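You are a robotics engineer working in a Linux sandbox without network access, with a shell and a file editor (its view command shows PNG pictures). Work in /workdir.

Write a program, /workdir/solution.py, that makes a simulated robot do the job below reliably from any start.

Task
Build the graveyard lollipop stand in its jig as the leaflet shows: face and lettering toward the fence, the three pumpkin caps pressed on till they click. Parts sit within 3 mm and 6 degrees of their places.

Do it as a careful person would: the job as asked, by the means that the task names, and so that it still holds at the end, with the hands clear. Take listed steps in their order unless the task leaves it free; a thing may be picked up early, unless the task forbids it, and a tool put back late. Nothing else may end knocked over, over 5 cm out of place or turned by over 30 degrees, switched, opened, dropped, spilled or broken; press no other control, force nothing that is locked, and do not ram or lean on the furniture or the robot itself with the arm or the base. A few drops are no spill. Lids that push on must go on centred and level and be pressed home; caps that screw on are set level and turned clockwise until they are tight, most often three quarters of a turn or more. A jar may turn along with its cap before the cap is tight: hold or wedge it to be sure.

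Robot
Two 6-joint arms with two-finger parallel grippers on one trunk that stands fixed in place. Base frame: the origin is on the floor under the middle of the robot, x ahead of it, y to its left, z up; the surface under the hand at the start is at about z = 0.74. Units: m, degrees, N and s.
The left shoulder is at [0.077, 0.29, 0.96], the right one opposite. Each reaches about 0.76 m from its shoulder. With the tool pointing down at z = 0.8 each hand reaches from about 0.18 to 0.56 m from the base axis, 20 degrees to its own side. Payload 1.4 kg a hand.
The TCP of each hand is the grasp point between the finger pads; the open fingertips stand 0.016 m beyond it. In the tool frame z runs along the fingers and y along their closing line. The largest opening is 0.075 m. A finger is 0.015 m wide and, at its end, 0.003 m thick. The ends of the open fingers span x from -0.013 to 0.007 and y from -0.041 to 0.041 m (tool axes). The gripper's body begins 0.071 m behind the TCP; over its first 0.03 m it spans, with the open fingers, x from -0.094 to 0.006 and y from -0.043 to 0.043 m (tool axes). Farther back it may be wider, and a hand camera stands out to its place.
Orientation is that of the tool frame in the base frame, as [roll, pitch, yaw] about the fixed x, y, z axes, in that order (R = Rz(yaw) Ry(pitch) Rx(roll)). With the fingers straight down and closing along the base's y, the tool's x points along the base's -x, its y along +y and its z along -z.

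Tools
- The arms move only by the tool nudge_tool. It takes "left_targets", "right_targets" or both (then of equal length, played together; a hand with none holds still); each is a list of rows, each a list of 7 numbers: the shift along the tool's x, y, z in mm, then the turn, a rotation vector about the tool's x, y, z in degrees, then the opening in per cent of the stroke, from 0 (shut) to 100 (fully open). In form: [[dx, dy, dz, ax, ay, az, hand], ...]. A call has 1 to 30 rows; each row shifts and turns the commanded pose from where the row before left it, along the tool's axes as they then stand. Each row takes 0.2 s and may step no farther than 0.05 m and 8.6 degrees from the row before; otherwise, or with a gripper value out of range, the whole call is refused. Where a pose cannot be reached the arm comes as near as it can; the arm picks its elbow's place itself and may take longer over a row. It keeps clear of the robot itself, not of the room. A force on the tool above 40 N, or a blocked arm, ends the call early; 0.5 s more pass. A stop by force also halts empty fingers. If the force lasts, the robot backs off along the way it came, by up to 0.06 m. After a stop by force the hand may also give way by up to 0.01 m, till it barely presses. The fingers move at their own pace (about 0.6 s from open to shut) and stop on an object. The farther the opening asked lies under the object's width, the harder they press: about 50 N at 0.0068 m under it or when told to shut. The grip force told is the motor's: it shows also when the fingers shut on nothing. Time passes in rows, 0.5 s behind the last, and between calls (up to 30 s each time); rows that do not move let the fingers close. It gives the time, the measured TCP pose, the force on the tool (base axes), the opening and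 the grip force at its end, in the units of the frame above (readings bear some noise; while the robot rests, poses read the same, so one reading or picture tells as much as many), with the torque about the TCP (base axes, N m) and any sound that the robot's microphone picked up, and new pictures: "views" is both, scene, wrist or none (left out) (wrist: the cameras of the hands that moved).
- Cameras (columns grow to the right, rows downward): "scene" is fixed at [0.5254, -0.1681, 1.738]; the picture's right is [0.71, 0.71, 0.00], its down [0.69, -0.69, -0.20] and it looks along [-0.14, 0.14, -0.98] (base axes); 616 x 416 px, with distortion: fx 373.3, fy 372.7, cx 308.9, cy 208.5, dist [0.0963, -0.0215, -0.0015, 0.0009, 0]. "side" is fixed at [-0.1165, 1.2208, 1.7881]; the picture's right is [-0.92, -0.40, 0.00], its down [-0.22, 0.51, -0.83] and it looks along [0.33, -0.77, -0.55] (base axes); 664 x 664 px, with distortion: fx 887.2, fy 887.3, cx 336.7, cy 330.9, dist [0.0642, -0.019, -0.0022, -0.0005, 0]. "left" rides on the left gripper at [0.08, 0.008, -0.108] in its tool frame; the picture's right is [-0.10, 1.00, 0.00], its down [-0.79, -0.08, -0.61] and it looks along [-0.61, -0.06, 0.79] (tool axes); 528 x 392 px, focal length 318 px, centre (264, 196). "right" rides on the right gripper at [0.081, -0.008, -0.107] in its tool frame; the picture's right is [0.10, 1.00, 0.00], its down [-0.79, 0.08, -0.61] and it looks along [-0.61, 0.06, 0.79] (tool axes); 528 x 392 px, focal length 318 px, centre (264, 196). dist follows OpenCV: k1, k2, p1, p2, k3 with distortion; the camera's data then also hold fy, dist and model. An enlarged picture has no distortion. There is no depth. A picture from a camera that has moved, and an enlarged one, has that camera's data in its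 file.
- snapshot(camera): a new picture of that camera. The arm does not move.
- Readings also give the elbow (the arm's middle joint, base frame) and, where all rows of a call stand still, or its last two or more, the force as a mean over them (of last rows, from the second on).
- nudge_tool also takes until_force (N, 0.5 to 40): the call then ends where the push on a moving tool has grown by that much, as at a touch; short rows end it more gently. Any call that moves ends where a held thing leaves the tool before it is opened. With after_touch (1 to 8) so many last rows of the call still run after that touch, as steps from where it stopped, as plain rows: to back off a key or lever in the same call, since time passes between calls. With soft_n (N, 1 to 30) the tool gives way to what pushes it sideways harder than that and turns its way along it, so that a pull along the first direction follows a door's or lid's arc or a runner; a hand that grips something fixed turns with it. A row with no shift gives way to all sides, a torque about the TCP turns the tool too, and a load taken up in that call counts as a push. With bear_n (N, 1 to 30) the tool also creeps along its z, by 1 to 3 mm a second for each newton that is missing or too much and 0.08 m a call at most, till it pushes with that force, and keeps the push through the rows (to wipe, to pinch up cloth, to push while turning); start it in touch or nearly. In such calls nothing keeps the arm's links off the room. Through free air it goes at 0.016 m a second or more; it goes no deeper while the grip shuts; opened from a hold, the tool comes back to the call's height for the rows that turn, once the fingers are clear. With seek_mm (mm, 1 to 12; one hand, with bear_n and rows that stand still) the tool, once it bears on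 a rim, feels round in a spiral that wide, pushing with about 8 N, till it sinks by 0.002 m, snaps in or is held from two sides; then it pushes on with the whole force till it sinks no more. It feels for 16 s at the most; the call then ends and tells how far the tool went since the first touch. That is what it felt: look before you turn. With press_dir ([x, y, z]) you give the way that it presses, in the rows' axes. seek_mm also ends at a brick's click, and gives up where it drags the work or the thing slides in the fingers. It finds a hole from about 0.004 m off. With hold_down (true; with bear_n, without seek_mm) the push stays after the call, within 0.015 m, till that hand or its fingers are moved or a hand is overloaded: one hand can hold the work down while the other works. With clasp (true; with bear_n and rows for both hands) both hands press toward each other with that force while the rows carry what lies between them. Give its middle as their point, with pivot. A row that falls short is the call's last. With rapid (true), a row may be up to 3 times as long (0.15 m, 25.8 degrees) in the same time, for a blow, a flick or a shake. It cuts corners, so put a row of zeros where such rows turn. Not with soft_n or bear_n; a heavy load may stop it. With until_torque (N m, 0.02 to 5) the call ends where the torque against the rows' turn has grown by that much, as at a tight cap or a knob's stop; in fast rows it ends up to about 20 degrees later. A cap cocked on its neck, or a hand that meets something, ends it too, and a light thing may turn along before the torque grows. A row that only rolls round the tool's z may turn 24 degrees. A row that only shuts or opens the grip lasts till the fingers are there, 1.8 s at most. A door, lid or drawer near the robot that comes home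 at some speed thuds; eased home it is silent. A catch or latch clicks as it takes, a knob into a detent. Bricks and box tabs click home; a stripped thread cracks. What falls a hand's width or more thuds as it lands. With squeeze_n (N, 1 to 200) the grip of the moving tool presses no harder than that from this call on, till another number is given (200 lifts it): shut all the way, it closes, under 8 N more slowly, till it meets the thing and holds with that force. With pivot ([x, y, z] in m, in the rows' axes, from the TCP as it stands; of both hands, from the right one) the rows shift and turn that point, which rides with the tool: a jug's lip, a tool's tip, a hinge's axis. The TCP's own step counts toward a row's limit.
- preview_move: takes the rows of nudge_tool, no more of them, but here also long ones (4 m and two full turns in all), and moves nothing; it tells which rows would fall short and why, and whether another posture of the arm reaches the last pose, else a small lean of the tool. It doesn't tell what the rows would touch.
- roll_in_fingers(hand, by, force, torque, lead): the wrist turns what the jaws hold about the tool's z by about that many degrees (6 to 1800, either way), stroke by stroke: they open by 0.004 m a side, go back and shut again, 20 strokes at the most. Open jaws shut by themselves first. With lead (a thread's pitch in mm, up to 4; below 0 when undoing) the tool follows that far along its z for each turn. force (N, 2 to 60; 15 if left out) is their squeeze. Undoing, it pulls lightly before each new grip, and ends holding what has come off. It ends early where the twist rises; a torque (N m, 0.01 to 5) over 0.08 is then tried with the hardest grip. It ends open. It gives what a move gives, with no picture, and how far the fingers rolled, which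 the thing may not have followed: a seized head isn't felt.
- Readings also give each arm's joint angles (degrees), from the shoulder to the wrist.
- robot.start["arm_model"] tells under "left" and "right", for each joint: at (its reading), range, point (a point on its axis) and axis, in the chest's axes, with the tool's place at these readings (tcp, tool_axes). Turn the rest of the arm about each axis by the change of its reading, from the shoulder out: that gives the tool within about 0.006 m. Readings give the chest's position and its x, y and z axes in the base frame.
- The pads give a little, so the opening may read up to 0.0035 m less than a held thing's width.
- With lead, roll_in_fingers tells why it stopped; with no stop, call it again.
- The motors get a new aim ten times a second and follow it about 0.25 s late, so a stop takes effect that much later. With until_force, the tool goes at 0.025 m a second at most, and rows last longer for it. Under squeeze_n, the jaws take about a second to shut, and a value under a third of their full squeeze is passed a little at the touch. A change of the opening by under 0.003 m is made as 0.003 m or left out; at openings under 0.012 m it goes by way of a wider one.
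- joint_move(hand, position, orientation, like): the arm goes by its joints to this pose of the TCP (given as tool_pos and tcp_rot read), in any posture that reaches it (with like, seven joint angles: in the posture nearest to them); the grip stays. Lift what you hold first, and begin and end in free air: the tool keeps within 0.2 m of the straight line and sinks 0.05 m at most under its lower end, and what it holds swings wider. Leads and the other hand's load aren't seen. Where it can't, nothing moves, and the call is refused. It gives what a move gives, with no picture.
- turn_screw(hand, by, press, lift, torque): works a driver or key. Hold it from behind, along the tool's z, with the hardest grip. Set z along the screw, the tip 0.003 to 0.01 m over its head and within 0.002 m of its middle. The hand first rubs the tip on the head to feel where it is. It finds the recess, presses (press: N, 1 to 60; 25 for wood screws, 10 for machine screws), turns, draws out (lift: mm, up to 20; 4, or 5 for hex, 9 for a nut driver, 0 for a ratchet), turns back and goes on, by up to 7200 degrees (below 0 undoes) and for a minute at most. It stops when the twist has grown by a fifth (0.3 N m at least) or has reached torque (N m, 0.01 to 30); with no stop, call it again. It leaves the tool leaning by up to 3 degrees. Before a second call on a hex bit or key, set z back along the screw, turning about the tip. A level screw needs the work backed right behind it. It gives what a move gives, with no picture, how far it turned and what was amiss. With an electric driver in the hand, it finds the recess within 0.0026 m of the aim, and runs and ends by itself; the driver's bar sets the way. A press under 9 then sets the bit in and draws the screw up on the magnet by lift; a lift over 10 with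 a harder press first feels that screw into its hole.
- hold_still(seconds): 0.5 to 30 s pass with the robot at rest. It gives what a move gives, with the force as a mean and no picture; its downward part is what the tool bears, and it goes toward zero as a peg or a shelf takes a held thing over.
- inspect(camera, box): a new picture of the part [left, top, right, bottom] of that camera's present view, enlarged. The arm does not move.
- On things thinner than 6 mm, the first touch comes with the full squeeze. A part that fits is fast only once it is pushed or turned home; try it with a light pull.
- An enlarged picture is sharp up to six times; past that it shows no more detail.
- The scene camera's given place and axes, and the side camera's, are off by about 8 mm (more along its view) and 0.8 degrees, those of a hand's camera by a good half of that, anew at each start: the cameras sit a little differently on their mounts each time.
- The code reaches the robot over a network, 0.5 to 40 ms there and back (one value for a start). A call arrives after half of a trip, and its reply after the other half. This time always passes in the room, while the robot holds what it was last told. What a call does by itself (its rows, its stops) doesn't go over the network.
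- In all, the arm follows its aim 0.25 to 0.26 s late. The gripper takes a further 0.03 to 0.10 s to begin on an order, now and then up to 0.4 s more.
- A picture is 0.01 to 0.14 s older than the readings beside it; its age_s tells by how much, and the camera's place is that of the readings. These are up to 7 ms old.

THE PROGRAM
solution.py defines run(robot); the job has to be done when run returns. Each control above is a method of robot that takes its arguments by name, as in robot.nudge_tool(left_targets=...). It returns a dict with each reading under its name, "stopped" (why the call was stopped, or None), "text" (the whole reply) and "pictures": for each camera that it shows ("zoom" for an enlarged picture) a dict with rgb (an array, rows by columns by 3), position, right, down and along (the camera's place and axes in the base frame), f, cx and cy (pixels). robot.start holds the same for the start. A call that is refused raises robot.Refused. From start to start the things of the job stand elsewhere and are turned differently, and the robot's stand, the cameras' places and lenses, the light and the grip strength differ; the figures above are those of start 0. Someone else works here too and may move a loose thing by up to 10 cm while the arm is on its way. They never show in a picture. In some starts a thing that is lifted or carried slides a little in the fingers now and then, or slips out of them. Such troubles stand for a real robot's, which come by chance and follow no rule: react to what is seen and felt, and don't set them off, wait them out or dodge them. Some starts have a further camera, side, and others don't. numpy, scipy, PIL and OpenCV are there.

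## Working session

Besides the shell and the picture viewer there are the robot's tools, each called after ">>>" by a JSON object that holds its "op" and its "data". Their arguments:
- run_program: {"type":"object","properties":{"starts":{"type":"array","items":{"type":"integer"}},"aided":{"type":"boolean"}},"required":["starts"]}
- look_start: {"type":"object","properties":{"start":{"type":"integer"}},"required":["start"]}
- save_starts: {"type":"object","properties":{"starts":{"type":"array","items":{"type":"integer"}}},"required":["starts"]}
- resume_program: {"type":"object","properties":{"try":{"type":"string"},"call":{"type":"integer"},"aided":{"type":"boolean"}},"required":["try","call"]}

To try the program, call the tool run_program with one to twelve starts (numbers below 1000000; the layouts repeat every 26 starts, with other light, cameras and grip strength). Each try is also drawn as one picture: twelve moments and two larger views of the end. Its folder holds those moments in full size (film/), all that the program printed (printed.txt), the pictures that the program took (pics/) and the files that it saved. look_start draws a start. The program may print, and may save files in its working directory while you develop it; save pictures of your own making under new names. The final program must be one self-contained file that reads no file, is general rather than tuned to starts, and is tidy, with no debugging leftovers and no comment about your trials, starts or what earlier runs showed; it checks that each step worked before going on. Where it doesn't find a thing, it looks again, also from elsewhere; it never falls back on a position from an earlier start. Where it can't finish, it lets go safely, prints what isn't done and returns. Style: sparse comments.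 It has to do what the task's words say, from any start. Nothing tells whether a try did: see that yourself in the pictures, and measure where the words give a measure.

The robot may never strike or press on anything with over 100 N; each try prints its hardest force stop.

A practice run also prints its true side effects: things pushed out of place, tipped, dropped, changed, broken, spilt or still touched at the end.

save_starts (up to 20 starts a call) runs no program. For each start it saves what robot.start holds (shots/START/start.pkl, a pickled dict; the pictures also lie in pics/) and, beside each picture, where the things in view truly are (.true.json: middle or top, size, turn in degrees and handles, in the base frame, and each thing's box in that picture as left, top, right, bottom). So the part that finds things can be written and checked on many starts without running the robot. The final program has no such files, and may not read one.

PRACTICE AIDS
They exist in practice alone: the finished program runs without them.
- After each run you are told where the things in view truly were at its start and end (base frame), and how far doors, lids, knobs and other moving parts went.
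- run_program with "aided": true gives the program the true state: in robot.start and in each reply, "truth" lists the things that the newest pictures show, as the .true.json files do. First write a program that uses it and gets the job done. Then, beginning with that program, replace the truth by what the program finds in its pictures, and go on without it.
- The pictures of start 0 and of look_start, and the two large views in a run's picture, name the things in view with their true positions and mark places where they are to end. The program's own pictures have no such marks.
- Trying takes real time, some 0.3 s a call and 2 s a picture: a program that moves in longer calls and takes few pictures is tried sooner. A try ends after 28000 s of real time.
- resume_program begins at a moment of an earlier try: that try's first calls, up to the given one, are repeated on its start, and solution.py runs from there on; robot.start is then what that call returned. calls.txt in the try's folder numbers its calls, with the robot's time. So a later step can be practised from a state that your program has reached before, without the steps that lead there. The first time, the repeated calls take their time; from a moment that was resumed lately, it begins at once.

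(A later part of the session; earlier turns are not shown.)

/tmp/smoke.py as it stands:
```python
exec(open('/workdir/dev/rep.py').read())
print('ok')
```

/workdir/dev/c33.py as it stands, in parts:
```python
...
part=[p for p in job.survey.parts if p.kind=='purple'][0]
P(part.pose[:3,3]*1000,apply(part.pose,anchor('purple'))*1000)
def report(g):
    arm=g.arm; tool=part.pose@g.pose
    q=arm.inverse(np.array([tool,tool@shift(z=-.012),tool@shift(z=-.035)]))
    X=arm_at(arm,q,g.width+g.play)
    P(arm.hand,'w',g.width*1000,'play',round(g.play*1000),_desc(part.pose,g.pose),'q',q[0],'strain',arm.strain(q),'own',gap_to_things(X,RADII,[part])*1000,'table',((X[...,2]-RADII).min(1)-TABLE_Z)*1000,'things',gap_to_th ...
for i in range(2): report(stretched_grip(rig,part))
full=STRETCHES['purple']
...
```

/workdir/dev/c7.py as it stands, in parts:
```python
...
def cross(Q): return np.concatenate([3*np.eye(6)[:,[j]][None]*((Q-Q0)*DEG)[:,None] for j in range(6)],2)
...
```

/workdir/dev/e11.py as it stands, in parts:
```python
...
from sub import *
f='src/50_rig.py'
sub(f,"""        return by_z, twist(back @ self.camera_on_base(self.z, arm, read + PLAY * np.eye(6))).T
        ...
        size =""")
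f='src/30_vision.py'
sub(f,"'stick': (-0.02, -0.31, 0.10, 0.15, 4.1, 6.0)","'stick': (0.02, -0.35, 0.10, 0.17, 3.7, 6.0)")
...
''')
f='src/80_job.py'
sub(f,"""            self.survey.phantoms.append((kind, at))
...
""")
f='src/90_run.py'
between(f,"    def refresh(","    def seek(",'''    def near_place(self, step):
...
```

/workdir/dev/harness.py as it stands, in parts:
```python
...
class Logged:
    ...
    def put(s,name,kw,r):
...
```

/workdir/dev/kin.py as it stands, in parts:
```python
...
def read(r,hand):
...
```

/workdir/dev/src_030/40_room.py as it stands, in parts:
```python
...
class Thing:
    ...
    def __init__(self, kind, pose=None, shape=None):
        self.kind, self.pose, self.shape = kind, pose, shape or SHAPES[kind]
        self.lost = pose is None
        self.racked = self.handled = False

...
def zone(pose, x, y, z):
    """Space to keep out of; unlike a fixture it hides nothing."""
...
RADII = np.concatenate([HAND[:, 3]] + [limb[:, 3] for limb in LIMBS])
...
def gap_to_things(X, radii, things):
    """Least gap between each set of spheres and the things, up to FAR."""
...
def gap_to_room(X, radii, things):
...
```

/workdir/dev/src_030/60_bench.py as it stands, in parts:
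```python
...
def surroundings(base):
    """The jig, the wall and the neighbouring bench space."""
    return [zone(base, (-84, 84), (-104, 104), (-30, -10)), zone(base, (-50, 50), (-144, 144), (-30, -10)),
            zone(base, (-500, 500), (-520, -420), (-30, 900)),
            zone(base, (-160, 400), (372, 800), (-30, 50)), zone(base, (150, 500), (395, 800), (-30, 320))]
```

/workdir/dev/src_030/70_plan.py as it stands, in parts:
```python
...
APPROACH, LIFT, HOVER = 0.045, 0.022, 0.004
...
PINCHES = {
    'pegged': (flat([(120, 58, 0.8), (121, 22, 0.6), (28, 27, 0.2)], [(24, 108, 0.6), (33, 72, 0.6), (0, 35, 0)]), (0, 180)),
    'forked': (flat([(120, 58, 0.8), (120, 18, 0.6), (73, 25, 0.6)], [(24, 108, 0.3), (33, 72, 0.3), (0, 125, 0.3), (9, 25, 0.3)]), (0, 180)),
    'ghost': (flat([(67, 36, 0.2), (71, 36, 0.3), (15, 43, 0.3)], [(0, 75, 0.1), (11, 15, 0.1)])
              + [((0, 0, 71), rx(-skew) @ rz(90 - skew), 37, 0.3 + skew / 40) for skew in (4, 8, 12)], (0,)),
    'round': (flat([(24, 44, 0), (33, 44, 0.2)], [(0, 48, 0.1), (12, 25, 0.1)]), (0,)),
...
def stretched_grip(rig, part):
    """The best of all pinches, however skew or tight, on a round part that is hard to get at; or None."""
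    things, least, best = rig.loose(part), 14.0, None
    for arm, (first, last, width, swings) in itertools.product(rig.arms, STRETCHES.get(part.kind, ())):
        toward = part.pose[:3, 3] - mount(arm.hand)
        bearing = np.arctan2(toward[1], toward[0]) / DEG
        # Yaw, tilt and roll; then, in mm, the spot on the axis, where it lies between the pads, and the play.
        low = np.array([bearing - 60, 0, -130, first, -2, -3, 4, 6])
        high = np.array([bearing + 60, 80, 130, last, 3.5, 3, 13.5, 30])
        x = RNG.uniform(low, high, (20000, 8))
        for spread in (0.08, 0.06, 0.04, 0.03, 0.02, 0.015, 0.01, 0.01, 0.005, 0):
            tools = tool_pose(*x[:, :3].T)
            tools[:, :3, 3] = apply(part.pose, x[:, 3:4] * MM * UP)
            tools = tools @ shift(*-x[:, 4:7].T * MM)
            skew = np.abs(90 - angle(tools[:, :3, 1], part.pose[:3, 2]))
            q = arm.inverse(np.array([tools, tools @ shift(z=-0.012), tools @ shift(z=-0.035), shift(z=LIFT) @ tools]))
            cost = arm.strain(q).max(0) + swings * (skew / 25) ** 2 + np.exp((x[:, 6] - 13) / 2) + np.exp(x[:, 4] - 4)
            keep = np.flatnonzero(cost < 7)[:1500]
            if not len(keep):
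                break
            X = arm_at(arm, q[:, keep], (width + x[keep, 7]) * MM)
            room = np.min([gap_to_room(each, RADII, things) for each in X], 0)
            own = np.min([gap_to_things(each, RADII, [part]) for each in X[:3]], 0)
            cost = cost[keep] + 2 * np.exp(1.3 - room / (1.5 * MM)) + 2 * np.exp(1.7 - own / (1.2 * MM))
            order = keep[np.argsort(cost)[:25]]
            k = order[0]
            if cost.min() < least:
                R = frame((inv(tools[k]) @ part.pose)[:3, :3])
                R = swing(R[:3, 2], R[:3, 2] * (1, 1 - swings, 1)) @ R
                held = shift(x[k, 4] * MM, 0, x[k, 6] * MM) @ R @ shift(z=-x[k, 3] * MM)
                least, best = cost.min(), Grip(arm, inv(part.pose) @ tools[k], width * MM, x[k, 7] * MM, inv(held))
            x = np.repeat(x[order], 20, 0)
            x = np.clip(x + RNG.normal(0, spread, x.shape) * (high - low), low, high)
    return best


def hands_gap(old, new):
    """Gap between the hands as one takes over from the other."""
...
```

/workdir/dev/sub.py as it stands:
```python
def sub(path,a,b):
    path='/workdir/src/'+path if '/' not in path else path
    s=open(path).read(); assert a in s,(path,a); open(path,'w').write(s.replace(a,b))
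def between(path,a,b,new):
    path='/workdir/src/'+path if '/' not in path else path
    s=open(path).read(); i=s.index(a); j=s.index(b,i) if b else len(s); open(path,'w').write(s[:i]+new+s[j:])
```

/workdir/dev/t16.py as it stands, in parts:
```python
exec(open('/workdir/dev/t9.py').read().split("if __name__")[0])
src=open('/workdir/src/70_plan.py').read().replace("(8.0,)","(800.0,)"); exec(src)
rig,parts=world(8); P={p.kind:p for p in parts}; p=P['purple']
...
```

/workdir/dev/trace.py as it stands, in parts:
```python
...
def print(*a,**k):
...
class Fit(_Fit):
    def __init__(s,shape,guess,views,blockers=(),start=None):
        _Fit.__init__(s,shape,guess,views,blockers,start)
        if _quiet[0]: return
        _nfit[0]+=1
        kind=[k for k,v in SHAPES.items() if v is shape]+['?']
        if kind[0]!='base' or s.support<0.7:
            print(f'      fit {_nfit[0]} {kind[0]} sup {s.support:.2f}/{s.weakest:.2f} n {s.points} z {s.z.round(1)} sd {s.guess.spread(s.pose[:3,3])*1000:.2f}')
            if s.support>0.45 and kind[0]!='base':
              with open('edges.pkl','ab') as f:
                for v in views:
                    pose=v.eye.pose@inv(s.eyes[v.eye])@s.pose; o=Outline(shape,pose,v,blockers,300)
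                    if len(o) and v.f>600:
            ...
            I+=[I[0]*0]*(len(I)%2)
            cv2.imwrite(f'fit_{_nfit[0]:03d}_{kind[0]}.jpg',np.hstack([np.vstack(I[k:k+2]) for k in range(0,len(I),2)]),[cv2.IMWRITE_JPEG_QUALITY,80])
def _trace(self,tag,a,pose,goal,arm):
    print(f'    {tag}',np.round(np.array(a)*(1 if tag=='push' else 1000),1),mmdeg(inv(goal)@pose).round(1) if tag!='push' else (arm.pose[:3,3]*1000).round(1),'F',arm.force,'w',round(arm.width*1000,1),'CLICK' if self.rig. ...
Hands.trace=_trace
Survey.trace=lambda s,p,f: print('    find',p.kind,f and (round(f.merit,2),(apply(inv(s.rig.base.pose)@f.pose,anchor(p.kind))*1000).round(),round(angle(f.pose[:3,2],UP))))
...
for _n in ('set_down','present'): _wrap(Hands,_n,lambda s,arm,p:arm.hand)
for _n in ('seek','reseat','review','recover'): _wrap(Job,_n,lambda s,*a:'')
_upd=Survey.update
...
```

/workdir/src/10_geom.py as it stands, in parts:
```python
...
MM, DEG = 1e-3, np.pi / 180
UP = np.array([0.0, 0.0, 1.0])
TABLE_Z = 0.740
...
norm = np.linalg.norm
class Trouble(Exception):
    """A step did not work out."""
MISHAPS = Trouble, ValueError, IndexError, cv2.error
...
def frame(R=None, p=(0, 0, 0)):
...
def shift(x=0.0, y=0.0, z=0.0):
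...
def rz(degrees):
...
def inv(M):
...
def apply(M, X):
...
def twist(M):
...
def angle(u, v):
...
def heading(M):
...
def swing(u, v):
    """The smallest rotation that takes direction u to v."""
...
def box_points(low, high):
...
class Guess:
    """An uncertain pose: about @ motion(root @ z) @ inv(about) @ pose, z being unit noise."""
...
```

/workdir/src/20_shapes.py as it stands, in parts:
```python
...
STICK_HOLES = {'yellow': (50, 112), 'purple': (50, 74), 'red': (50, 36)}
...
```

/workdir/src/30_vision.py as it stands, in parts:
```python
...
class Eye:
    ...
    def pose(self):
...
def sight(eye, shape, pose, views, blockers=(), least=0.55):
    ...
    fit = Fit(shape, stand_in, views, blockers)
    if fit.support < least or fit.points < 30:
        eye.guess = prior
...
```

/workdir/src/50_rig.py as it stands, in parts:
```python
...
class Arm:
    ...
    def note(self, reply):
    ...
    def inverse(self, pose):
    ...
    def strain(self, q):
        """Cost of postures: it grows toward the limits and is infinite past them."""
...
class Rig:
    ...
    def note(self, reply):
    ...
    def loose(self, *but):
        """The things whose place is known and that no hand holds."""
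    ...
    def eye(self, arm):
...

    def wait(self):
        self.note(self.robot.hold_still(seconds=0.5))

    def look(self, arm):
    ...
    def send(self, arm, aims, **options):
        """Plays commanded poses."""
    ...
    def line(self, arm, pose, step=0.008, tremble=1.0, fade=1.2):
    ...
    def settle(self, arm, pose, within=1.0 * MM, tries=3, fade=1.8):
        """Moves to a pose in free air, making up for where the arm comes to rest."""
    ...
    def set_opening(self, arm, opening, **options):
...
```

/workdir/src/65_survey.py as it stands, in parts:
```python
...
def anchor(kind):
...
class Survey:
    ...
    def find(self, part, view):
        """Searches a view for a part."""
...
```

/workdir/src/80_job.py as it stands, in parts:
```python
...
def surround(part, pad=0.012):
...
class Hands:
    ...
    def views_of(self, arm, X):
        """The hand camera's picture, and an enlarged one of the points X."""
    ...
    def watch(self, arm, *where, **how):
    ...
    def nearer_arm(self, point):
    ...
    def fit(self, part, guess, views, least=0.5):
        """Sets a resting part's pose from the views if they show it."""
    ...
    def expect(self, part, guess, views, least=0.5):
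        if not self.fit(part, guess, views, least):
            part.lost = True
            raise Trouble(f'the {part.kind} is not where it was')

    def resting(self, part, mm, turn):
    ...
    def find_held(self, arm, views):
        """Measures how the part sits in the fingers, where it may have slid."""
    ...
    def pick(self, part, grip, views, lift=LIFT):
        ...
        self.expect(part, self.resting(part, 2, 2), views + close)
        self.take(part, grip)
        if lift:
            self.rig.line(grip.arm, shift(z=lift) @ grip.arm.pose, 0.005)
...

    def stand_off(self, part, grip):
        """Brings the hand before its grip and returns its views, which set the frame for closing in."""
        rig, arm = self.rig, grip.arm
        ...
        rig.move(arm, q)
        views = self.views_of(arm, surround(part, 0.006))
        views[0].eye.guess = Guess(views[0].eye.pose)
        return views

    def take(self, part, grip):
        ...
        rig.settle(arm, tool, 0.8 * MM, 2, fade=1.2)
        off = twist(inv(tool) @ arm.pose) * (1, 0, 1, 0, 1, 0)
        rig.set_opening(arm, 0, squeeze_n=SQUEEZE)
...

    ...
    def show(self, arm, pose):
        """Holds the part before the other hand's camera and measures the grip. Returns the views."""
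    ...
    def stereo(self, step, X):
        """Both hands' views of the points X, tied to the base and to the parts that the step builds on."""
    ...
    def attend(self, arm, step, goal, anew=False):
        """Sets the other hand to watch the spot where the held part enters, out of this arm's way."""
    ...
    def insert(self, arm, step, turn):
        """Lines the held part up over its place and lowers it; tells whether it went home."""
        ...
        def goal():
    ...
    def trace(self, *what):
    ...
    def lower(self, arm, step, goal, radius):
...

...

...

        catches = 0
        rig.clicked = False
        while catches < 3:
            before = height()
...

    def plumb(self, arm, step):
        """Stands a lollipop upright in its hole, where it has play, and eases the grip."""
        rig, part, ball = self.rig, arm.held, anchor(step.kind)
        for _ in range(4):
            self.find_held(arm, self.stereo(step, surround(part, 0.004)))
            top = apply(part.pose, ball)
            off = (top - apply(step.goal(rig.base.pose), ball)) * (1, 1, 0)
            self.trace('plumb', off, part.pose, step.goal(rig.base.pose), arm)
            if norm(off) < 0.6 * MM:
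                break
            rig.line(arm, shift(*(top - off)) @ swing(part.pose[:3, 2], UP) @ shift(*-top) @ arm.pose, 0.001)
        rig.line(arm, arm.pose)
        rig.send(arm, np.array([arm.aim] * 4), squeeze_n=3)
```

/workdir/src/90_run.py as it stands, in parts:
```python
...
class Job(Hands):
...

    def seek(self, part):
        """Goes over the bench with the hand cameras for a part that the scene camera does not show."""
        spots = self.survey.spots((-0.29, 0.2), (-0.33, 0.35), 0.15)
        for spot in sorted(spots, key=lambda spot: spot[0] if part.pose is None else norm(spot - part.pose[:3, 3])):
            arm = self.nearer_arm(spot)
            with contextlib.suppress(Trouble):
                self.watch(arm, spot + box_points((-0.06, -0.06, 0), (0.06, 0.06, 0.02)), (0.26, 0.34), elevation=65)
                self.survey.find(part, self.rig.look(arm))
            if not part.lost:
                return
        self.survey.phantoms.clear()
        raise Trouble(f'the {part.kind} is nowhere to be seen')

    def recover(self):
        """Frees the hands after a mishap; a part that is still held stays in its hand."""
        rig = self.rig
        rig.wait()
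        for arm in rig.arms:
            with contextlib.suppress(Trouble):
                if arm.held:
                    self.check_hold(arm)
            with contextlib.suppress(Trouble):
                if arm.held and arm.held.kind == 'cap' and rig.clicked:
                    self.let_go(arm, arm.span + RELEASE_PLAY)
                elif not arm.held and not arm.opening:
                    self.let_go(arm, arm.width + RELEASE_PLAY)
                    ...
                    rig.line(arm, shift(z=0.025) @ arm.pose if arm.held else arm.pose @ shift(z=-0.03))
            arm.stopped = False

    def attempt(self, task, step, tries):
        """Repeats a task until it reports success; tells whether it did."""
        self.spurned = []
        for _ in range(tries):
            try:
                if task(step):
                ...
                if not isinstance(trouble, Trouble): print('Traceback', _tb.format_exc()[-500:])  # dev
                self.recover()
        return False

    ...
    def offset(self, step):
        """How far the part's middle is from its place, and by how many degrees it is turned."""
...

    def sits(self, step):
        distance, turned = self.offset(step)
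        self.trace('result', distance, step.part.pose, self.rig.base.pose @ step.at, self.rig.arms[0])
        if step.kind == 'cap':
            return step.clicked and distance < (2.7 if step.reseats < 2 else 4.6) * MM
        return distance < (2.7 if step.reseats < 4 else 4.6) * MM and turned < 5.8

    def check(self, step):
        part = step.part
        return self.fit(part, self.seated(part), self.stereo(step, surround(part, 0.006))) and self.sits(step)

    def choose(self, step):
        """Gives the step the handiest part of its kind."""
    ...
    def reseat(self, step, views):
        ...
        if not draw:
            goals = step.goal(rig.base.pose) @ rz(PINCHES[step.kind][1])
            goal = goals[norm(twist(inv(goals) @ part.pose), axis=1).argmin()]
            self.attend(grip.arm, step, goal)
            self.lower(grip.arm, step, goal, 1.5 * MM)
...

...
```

```bash
cd /workdir && cat > dev/e12.py <<'E'
import sys; sys.path.insert(0,'dev')
from sub import *
f='src/70_plan.py'
between(f,"            skew = np.abs(90","            keep = np.flatnonzero(cost < 7)",'''            closing = tools[:, :3, 1]
            skew = np.abs(90 - angle(closing, axis))
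            # The fingers shove the part along the bench, and so toward the edge of their pads, before they hold it.
            shove = np.einsum('nij,ni->nj', tools[:, :3, :3], closing * (1, 1, 0) if axis[2] > 0.7 else np.cross(axis, [UP]))
            drift = 2 * np.abs(shove / np.maximum(np.abs(shove[:, 1:2]), 0.1))
            q = arm.inverse(np.array([tools, tools @ shift(z=-0.012), tools @ shift(z=-0.035), shift(z=LIFT) @ tools]))
            cost = (arm.strain(q).max(0) + swings * (skew / 25) ** 2
                    + np.exp((x[:, 6] + drift[:, 2] - 13) / 2) + np.exp((x[:, 4] + drift[:, 0] - 4) / 1.5))
''')
sub(f,"things, least, best = rig.loose(part), 14.0, None","things, axis, least, best = rig.loose(part), part.pose[:3, 2], 16.0, None")
sub(f,"keep = np.flatnonzero(cost < 7)[:1500]","keep = np.flatnonzero(cost < 9)[:1500]")
sub(f,"""            room = np.min([gap_to_room(each, RADII, things) for each in X], 0)
""","""            room = np.min([gap_to_things(each, RADII, things) for each in X], 0)
            room = np.minimum(room, (X[..., 2] - RADII).min((0, 2)) - TABLE_Z + 3.5 * MM)
""")
sub(f,"2 * np.exp(1.7 - own / (1.2 * MM))","2 * np.exp(1.7 - own / (1.8 * MM))")
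sub(f,"    return best\n\n\ndef hands_gap","    print('      stretched', round(least, 1))  # dev\n    return best\n\n\ndef hands_gap")
E
python3 dev/e12.py && ./build.sh dev/trace.py dev/harness.py && sed -i 's/^def report/print=P\ndef report/; s/P(arm.hand,/P(arm.hand,"incl",round(90-angle(tool[:3,1],UP)),/' dev/c33.py && python3 dev/c33.py
```

```text
2733 solution.py
[726.165 222.172 742.157] [786.008 155.898 753.406]
      stretched 6.6
left incl -42 w 4.0 play 18 tilt 45 at [-6. -3. 62.] q [  8.69   83.647  37.28   14.588  96.874 117.034] strain [1.306 1.02  0.951] own [ 3.633  7.988 25.   ] table [-1.222  7.197 23.333] things [ 5.924  7.699 14.466] held at [-1.914  0.    12.746]
      stretched 6.9
left incl -45 w 4.0 play 19 tilt 47 at [-7. -2. 59.] q [  9.548  81.599  42.259  10.385 100.894 116.674] strain [1.005 0.898 0.897] own [ 3.521  7.878 25.   ] table [-1.02   7.114 22.704] things [ 7.638  9.144 11.925] held at [-1.573  0.    13.156]
      stretched 12.8
left incl -39 w 4.0 play 14 tilt 39 at [-6. -3. 25.] q [  9.821  81.301  35.856  28.235 108.814 115.848] strain [1.167 0.897 0.869] own [ 2.286  8.351 25.   ] table [-2.925  6.339 24.095] things [ 2.466  5.982 19.838] held at [-0.199 -0.    13.712]
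      stretched 7.3
left incl 42 w 4.0 play 12 tilt 55 at [-6. -2. 35.] q [ 14.608  81.964  41.355   3.275 103.489 -44.511] strain [0.256 0.096 0.026] own [ 3.287  7.429 25.   ] table [-1.998  4.864 18.017] things [1.723 2.113 2.863] held at [ 2.854 -0.    12.34 ]
      stretched 12.5
left incl -47 w 26.000000000000004 play 7 tilt 53 at [-5. -3. 87.] q [  9.085  88.83   31.973   7.151  93.273 115.028] strain [1.441 0.733 0.572] own [ 1.941  4.707 20.347] table [-2.713  4.572 18.535] things [18.821 18.054 11.974] held at [-2.822  0.494 12.495]
```

```bash
cd /workdir && ls shots/4/pics shots/8/pics shots/13/pics; ls runs/031_start4/survey* | head -3; python3 - <<'E'
import cv2,glob,numpy as np
I=[]
for r in ('031_start4','030_start8','031_start0','031_start2'):
    a=cv2.imread(sorted(glob.glob(f'/workdir/runs/{r}/film/*'))[5]); print(a.shape); I.append(cv2.resize(a,(800,533)))
cv2.imwrite('/tmp/s.png',np.vstack([np.hstack(I[:2]),np.hstack(I[2:])]))
E
```

```text
shots/13/pics:
000_left.json
000_left.png
000_left.true.json
000_right.json
000_right.png
000_right.true.json
000_scene.json
000_scene.png
000_scene.true.json
000_side.json
000_side.png
000_side.true.json

shots/4/pics:
000_left.json
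000_left.png
000_left.true.json
000_right.json
000_right.png
000_right.true.json
000_scene.json
000_scene.png
000_scene.true.json
000_side.json
000_side.png
000_side.true.json

shots/8/pics:
000_left.json
000_left.png
000_left.true.json
000_right.json
000_right.png
000_right.true.json
000_scene.json
000_scene.png
000_scene.true.json
000_side.json
000_side.png
000_side.true.json
runs/031_start4/survey_0094.jpg
runs/031_start4/survey_0100.jpg
runs/031_start4/survey_0171.jpg
(400, 640, 3)
(400, 640, 3)
(400, 640, 3)
(400, 640, 3)
```

View /tmp/s.png

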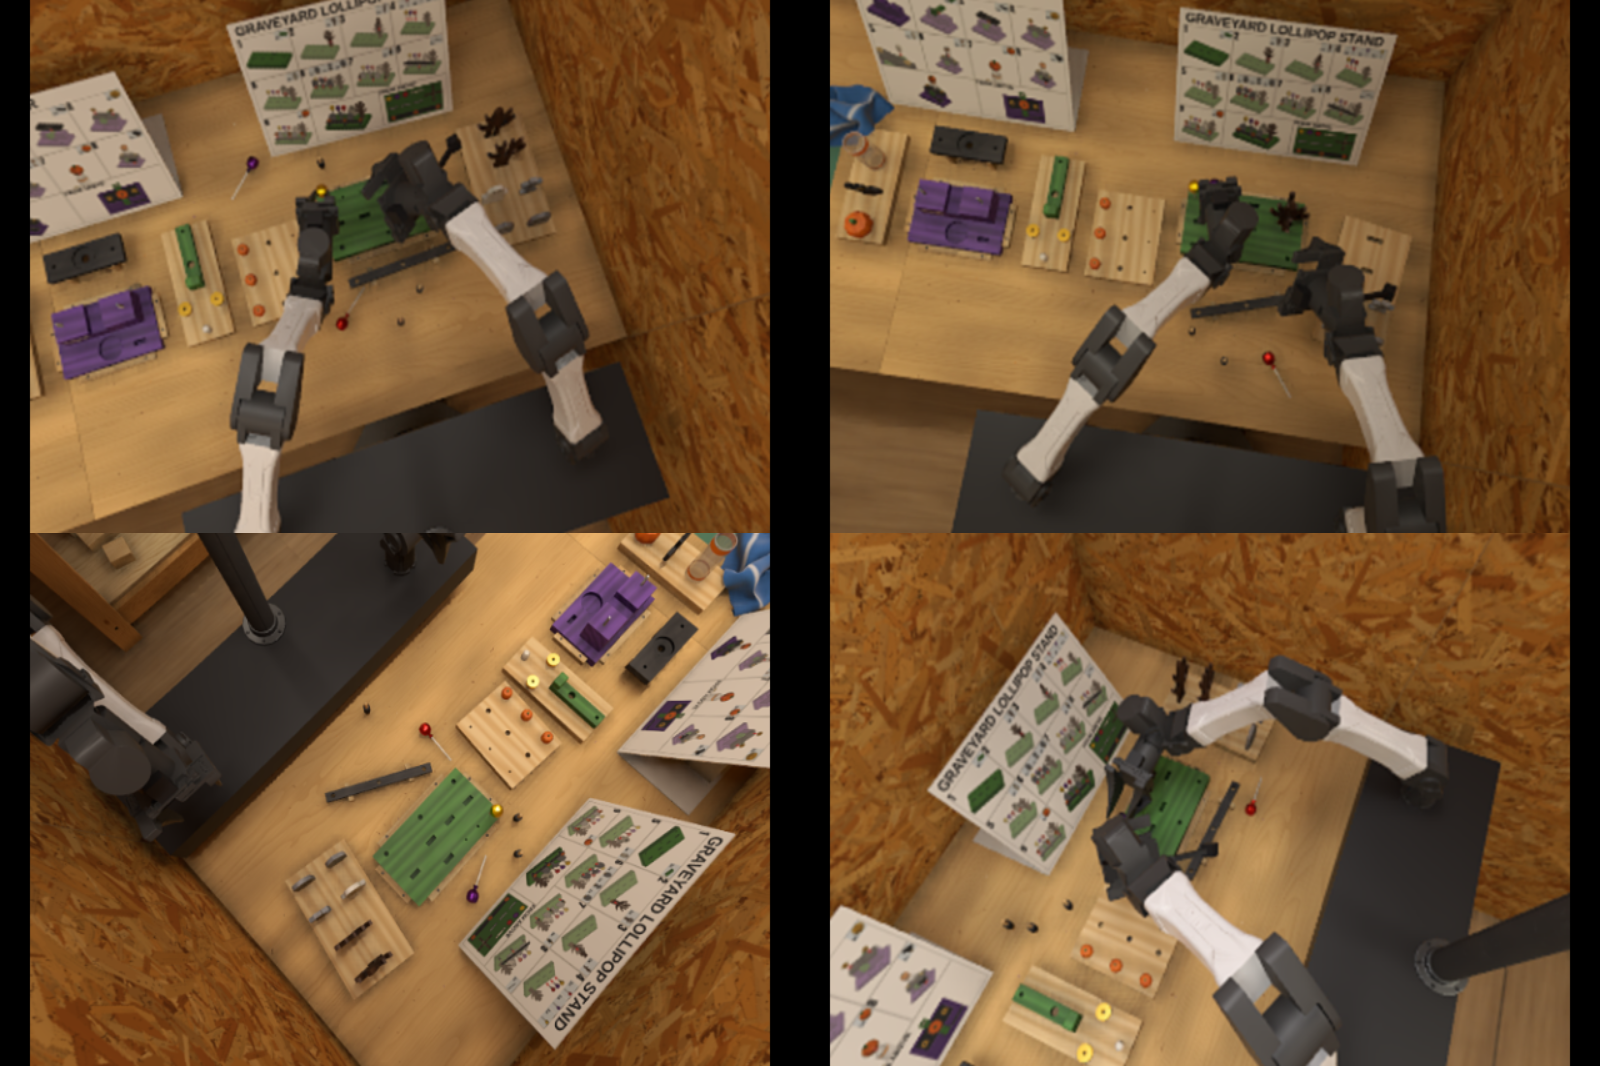

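```bash
cd /workdir && python3 - <<'E'
import sys; sys.path.insert(0,'dev')
from sub import *
sub('src/60_bench.py',"""            zone(base, (-160, 400), (372, 800), (-30, 50)), zone(base, (150, 500), (395, 800), (-30, 320))]""",
"""            zone(base, (-160, 110), (372, 490), (-30, 30)), zone(base, (-160, 400), (490, 800), (-30, 50)),
            zone(base, (150, 500), (395, 800), (-30, 320))]""")
E
./build.sh dev/trace.py dev/harness.py; cat > /tmp/a.py <<'E'
s=open('/workdir/dev/c33.py').read()
exec(s[:s.index('for i in range(2)')])
rig.things=[t for t in rig.things if not(t.kind=='zone' and t.shape.high[1]>0.7)]+surroundings(rig.base.pose)[3:]
for i in range(2): report(stretched_grip(rig,part))
b=rig.base.pose; tip=apply(b,(.1306,.3253,-.026)); ball=apply(b,(.217,.339,-.015))
part.pose=frame(None,tip)@swing(UP,ball-tip)
for i in range(2): g=stretched_grip(rig,part); g and report(g)
E
python3 /tmp/a.py
```

```text
2734 solution.py
[726.165 222.172 742.157] [786.008 155.898 753.406]
      stretched 5.3
left incl 48 w 4.0 play 13 tilt 59 at [-5. -1. 53.] q [ 15.524  84.872  38.956  -1.354 102.904 -52.086] strain [0.349 0.112 0.027] own [ 3.888  5.858 22.905] table [-1.419  4.766 16.62 ] things [2.792 5.14  6.765] held at [ 2.125  0.    10.783]
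      stretched 5.3
left incl 46 w 4.0 play 14 tilt 58 at [-5. -3. 51.] q [ 15.004  83.779  39.686   0.167 100.909 -50.063] strain [0.318 0.106 0.026] own [ 5.113  7.842 24.67 ] table [-1.442  4.992 17.324] things [3.153 2.849 4.47 ] held at [ 2.957 -0.    12.021]
      stretched 16.0
      stretched 16.0
```

```bash
cd /workdir && grep -n "fit 10[3-9] \|fit 11[0-9] \|fit 21[2-9] " runs/031_start0/trace.txt | cut -c1-130; python3 - <<'E'
import cv2,numpy as np
a=cv2.imread('/workdir/runs/031_start0/fit_112_yellow.jpg'); cv2.imwrite('/tmp/s.png',a)
E
```

```text
93:      fit 103 yellow sup 0.95/0.94 n 988 z [ 0.1 -0.1 -0.1 -0.1 -0.   0.1] sd 0.88
95:      fit 105 base sup 0.00/0.00 n 0 z [0. 0. 0. 0. 0. 0.] sd 2.15
96:      fit 106 yellow sup 0.85/0.80 n 970 z [ 1.   2.3 -0.3  0.1 -0.1 -1.2] sd 1.47
98:      fit 109 yellow sup 0.75/0.62 n 945 z [ 2.7 -0.9  0.7  0.   0.3 -0.5] sd 0.47
100:      fit 112 yellow sup 0.77/0.63 n 949 z [ 0.3 -0.3 -0.1 -0.   0.1 -0. ] sd 0.49
102:      fit 115 yellow sup 0.81/0.64 n 953 z [ 0.3 -0.1  0.3  0.   0.3 -0.1] sd 0.47
104:      fit 117 base sup 0.00/0.00 n 0 z [0. 0. 0. 0. 0. 0.] sd 2.12
105:      fit 118 yellow sup 0.63/0.50 n 938 z [ 0.3  1.7  2.5 -0.  -0.3 -0. ] sd 0.90
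187:      fit 213 base sup 0.00/0.00 n 0 z [0. 0. 0. 0. 0. 0.] sd 2.42
188:      fit 214 yellow sup 0.76/0.73 n 1043 z [ 0.2  0.2 -0.7 -0.4  0.4 -0. ] sd 0.87
189:      fit 216 base sup 0.00/0.00 n 0 z [0. 0. 0. 0. 0. 0.] sd 2.42
190:      fit 217 yellow sup 0.57/0.44 n 1063 z [ 0.9  1.2 -2.2 -0.9  0.9  0.1] sd 0.85
192:      fit 219 base sup 0.00/0.00 n 0 z [0. 0. 0. 0. 0. 0.] sd 2.42
```

View /tmp/s.png

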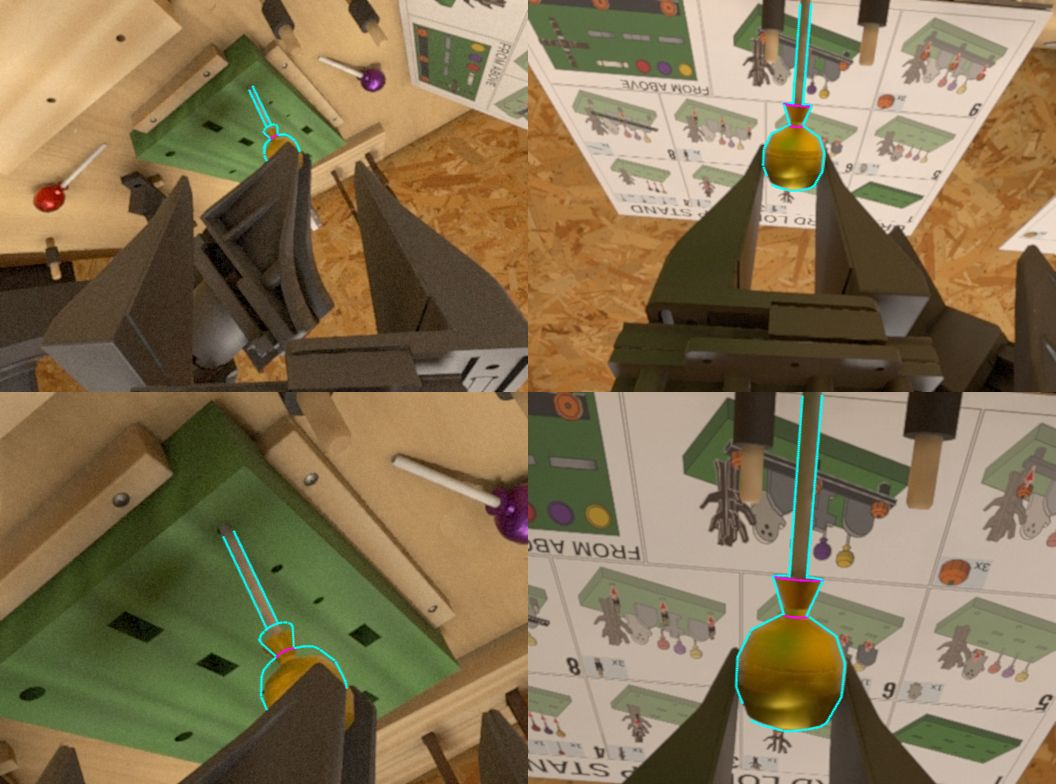

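```bash
cd /workdir && cat > dev/e13.py <<'E'
import sys; sys.path.insert(0,'dev')
from sub import *
sub('src/30_vision.py',"fit.points < 30:","fit.points < 100:")
sub('src/40_room.py',"self.racked = self.handled = False","self.racked = self.handled = self.slipped = False")
sub('src/50_rig.py',"""    def wait(self):
        self.note(self.robot.hold_still(seconds=0.5))""","""    def wait(self, seconds=0.5):
        self.note(self.robot.hold_still(seconds=seconds))""")
f='src/80_job.py'
sub(f,"""            part.lost = True
            raise Trouble(f'the {part.kind} has slipped out')""","""            part.lost = part.slipped = True
            raise Trouble(f'the {part.kind} has slipped out')""")
sub(f,"""        self.take(part, grip)
        if lift:""","""        self.close_in(part, grip)
        if grip.arm.q[2] < 55 and self.fit(part, self.resting(part, 1.5, 1), self.own_views(grip.arm, part), 0.7):
            self.rig.settle(grip.arm, part.pose @ grip.pose, 0.8 * MM, 2, fade=1.2)
        self.take(part, grip)
        if lift:""")
between(f,"""        views = self.views_of(arm, surround(part, 0.006))
        views[0].eye.guess""","        off = twist(inv(tool) @ arm.pose)",'''        return self.own_views(arm, part)

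    def own_views(self, arm, part):
        """Views whose camera pose is taken as read, so that the part is placed relative to the hand."""
        views = self.views_of(arm, surround(part, 0.006))
        views[0].eye.guess = Guess(views[0].eye.pose)
        return views

    def close_in(self, part, grip):
        rig, arm, tool = self.rig, grip.arm, part.pose @ grip.pose
        rig.set_opening(arm, grip.width + grip.play)
        rig.settle(arm, tool @ shift(z=-APPROACH), 3 * MM, 1)
        rig.settle(arm, tool @ shift(z=-0.02), 1.0 * MM, 2)
        rig.settle(arm, tool, 0.8 * MM, 2, fade=1.2)

    def take(self, part, grip):
        rig, arm, tool = self.rig, grip.arm, part.pose @ grip.pose
''')
sub(f,'''"""Brings the hand before its grip and returns its views, which set the frame for closing in."""''','''"""Brings the hand before its grip and returns its views."""''')
sub(f,"""        self.take(part, grip)
        return grip.arm""","""        self.close_in(part, grip)
        self.take(part, grip)
        return grip.arm""")
between(f,"    def plumb(","    def zzz",'') if 0 else None
s=open(f).read(); s=s[:s.index("    def plumb(")]+'''    def plumb(self, arm, step):
        """Stands a lollipop upright in its hole, where it has play, and lets it come to rest between the fingers."""
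        rig, part, ball = self.rig, arm.held, anchor(step.kind)
        for _ in range(4):
            self.find_held(arm, self.stereo(step, surround(part, 0.004)))
            top = apply(part.pose, ball)
            off = top - apply(step.goal(rig.base.pose), ball)
            off[2] = np.clip(off[2], 0, 0.002)
            self.trace('plumb', off, part.pose, step.goal(rig.base.pose), arm)
            if norm(off * (1, 1, 0.4)) < 0.7 * MM:
                break
            rig.line(arm, shift(*(top - off)) @ swing(part.pose[:3, 2], UP) @ shift(*-top) @ arm.pose, 0.001)
        rig.line(arm, arm.pose)
        rig.send(arm, np.array([arm.aim] * 4), squeeze_n=3)
        arm.held = None
        rig.set_opening(arm, arm.width + 0.0032)
        rig.wait(2)
'''; open(f,'w').write(s)
f='src/90_run.py'
between(f,"    def seek(","    def recover(",'''    def seek(self, part):
        """Goes over the bench with the hand cameras for a part that the scene camera does not show."""
        rig, spots = self.rig, self.survey.spots((-0.29, 0.2), (-0.33, 0.35), 0.15)
        low = zone(rig.base.pose, (-330, 250), (-420, 400), (-30, 70))
        rig.things.append(low)
        for spot in sorted(spots, key=lambda spot: spot[0] if part.pose is None else norm(spot - part.pose[:3, 3])):
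            arm = self.nearer_arm(spot)
            with contextlib.suppress(*MISHAPS):
                self.watch(arm, spot + box_points((-0.06, -0.06, 0), (0.06, 0.06, 0.02)), (0.26, 0.34), elevation=65)
                self.survey.find(part, rig.look(arm))
            if not part.lost:
                break
        rig.things.remove(low)
        if part.lost:
            self.survey.phantoms.clear()
            self.presume_in_place(part, np.inf)
            raise Trouble(f'the {part.kind} is nowhere to be seen')

    def presume_in_place(self, part, within):
        """Has the next look for a part that was lost near its place begin there."""
        for step in self.steps:
            if step.part is part and part.handled and self.offset(step)[0] < step.rise + within:
                part.put(self.nearest_goal(step))

''')
sub(f,"""            arm.stopped = False

""","""            arm.stopped = False
        for part in self.survey.parts:
            if part.slipped:
                part.slipped = False
                self.presume_in_place(part, 0.01)

""")
between(f,"            goals = step.goal(rig.base.pose) @ rz(","            self.attend(grip.arm","            goal = self.nearest_goal(step)\n")
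sub(f,"""    def sits(self, step):""","""    def nearest_goal(self, step):
        goals = step.goal(self.rig.base.pose) @ rz(PINCHES[step.kind][1])
        return goals[norm(twist(inv(goals) @ step.part.pose)[:, 3:], axis=1).argmin()]

    def sits(self, step):""")
between(f,"        if step.kind == 'cap':\n            return step.clicked","    def check(",'''        if step.kind == 'cap':
            return step.clicked and distance < (2.7 if step.reseats < 2 else 4.6) * MM
        if step.reseats > 3:
            return distance < 4.6 * MM and turned < 5.8
        if step.kind in STICK_HOLES:
            return distance < 4.6 * MM and turned < 3.95
        return distance < 2.7 * MM and turned < 5.8

''')
sub('dev/trace.py',"if kind[0]!='base' or s.support<0.7:","if kind[0]!='base' or s.points and (s.support<0.7 or s.points<150):")
sub('dev/trace.py',"def _trace(self,tag,a,pose,goal,arm):\n","def _trace(self,tag,a,pose,goal,arm):\n    if tag=='result': M=inv(goal)@pose; print(f'    result {a*1000:.1f}',(M[:3,3]*1000).round(1),f'lean {M[0,2]*57.3:.1f} {M[1,2]*57.3:.1f} yaw {heading(M):.0f}'); return\n")
sub('dev/trace.py',"for _n in ('seek','reseat','review','recover')","for _n in ('seek','reseat','review','recover','confirm')")
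E
python3 dev/e13.py && ./build.sh dev/trace.py dev/harness.py && python3 /tmp/smoke.py && sed -n '/def pick(self, part/,/def let_go/p' src/80_job.py && python3 -m pip list 2>/dev/null | grep -i "flake\|lint\|ruff\|black"
```

```text
2771 solution.py
ok
    def pick(self, part, grip, views, lift=LIFT):
        """Takes a part that has been examined in the views."""
        close = self.stand_off(part, grip)
        self.expect(part, self.resting(part, 3, 2), close, 0.4)
        self.expect(part, self.resting(part, 2, 2), views + close)
        self.close_in(part, grip)
        if grip.arm.q[2] < 55 and self.fit(part, self.resting(part, 1.5, 1), self.own_views(grip.arm, part), 0.7):
            self.rig.settle(grip.arm, part.pose @ grip.pose, 0.8 * MM, 2, fade=1.2)
        self.take(part, grip)
        if lift:
            self.rig.line(grip.arm, shift(z=lift) @ grip.arm.pose, 0.005)
            self.check_hold(grip.arm)

    def stand_off(self, part, grip):
        """Brings the hand before its grip and returns its views."""
        rig, arm = self.rig, grip.arm
        q = arm.inverse(part.pose @ grip.pose @ shift(z=-APPROACH))
        if not np.isfinite(q).all():
            raise Trouble(f'the {part.kind} is out of reach')
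        roomy = rig.clearance(arm, q[None], WIDE, apart=0 if rig.other(arm).held else -1)[0] > 0.008
        rig.set_opening(arm, WIDE if roomy else grip.width + grip.play)
        rig.move(arm, q)
        return self.own_views(arm, part)

    def own_views(self, arm, part):
        """Views whose camera pose is taken as read, so that the part is placed relative to the hand."""
        views = self.views_of(arm, surround(part, 0.006))
        views[0].eye.guess = Guess(views[0].eye.pose)
        return views

    def close_in(self, part, grip):
        rig, arm, tool = self.rig, grip.arm, part.pose @ grip.pose
        rig.set_opening(arm, grip.width + grip.play)
        rig.settle(arm, tool @ shift(z=-APPROACH), 3 * MM, 1)
        rig.settle(arm, tool @ shift(z=-0.02), 1.0 * MM, 2)
        rig.settle(arm, tool, 0.8 * MM, 2, fade=1.2)

    def take(self, part, grip):
        rig, arm, tool = self.rig, grip.arm, part.pose @ grip.pose
        off = twist(inv(tool) @ arm.pose) * (1, 0, 1, 0, 1, 0)
        rig.set_opening(arm, 0, squeeze_n=SQUEEZE)
        rig.wait()
        self.trace('shut', off[:3], arm.pose, tool, arm)
        askew = grip.settled is not grip.pose
        if not max(grip.width - 0.0045, 0.001) < arm.width < grip.width + (0.009 if askew else 0.003):
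            self.let_go(arm, grip.width + grip.play)
            raise Trouble(f'no proper hold of the {part.kind}')
        giver = rig.other(arm)
        arm.held, arm.grip, arm.span = part, inv(grip.settled @ motion(off)), grip.width
        part.racked, part.handled = False, True
        if giver.held:
            giver.held = None
            self.let_go(giver, giver.span + RELEASE_PLAY)
        part.put(arm.pose @ arm.grip)

    def let_go(self, arm, opening, loaded=True):
```

```bash
cd /workdir && python3 - <<'E'
import sys; sys.path.insert(0,'dev')
from sub import *
f='src/90_run.py'
sub(f,"            return step.clicked and distance < (2.7 if step.reseats < 2 else 4.6) * MM\n",
"            return distance < ((2.7 if step.reseats < 2 else 4.6) if step.clicked else 1.8 * (step.reseats > 2)) * MM\n")
sub(f,"""  # dev
                self.recover()""","""  # dev
                step.clicked |= self.rig.clicked and step.kind == 'cap'
                self.recover()""")
sub(f,"""            arm.stopped = False
        for part in""","""            arm.stopped = False
        rig.clicked = False
        for part in""")
sub(f,"            step.clicked |= self.rig.clicked and","            step.clicked |= self.rig.clicked and")
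sub('src/80_job.py',"""        catches = 0
        rig.clicked = False
""","""        catches = 0
        rig.clicked = False
""")
E
./build.sh dev/trace.py dev/harness.py && python3 /tmp/smoke.py
```

```text
2773 solution.py
ok
```

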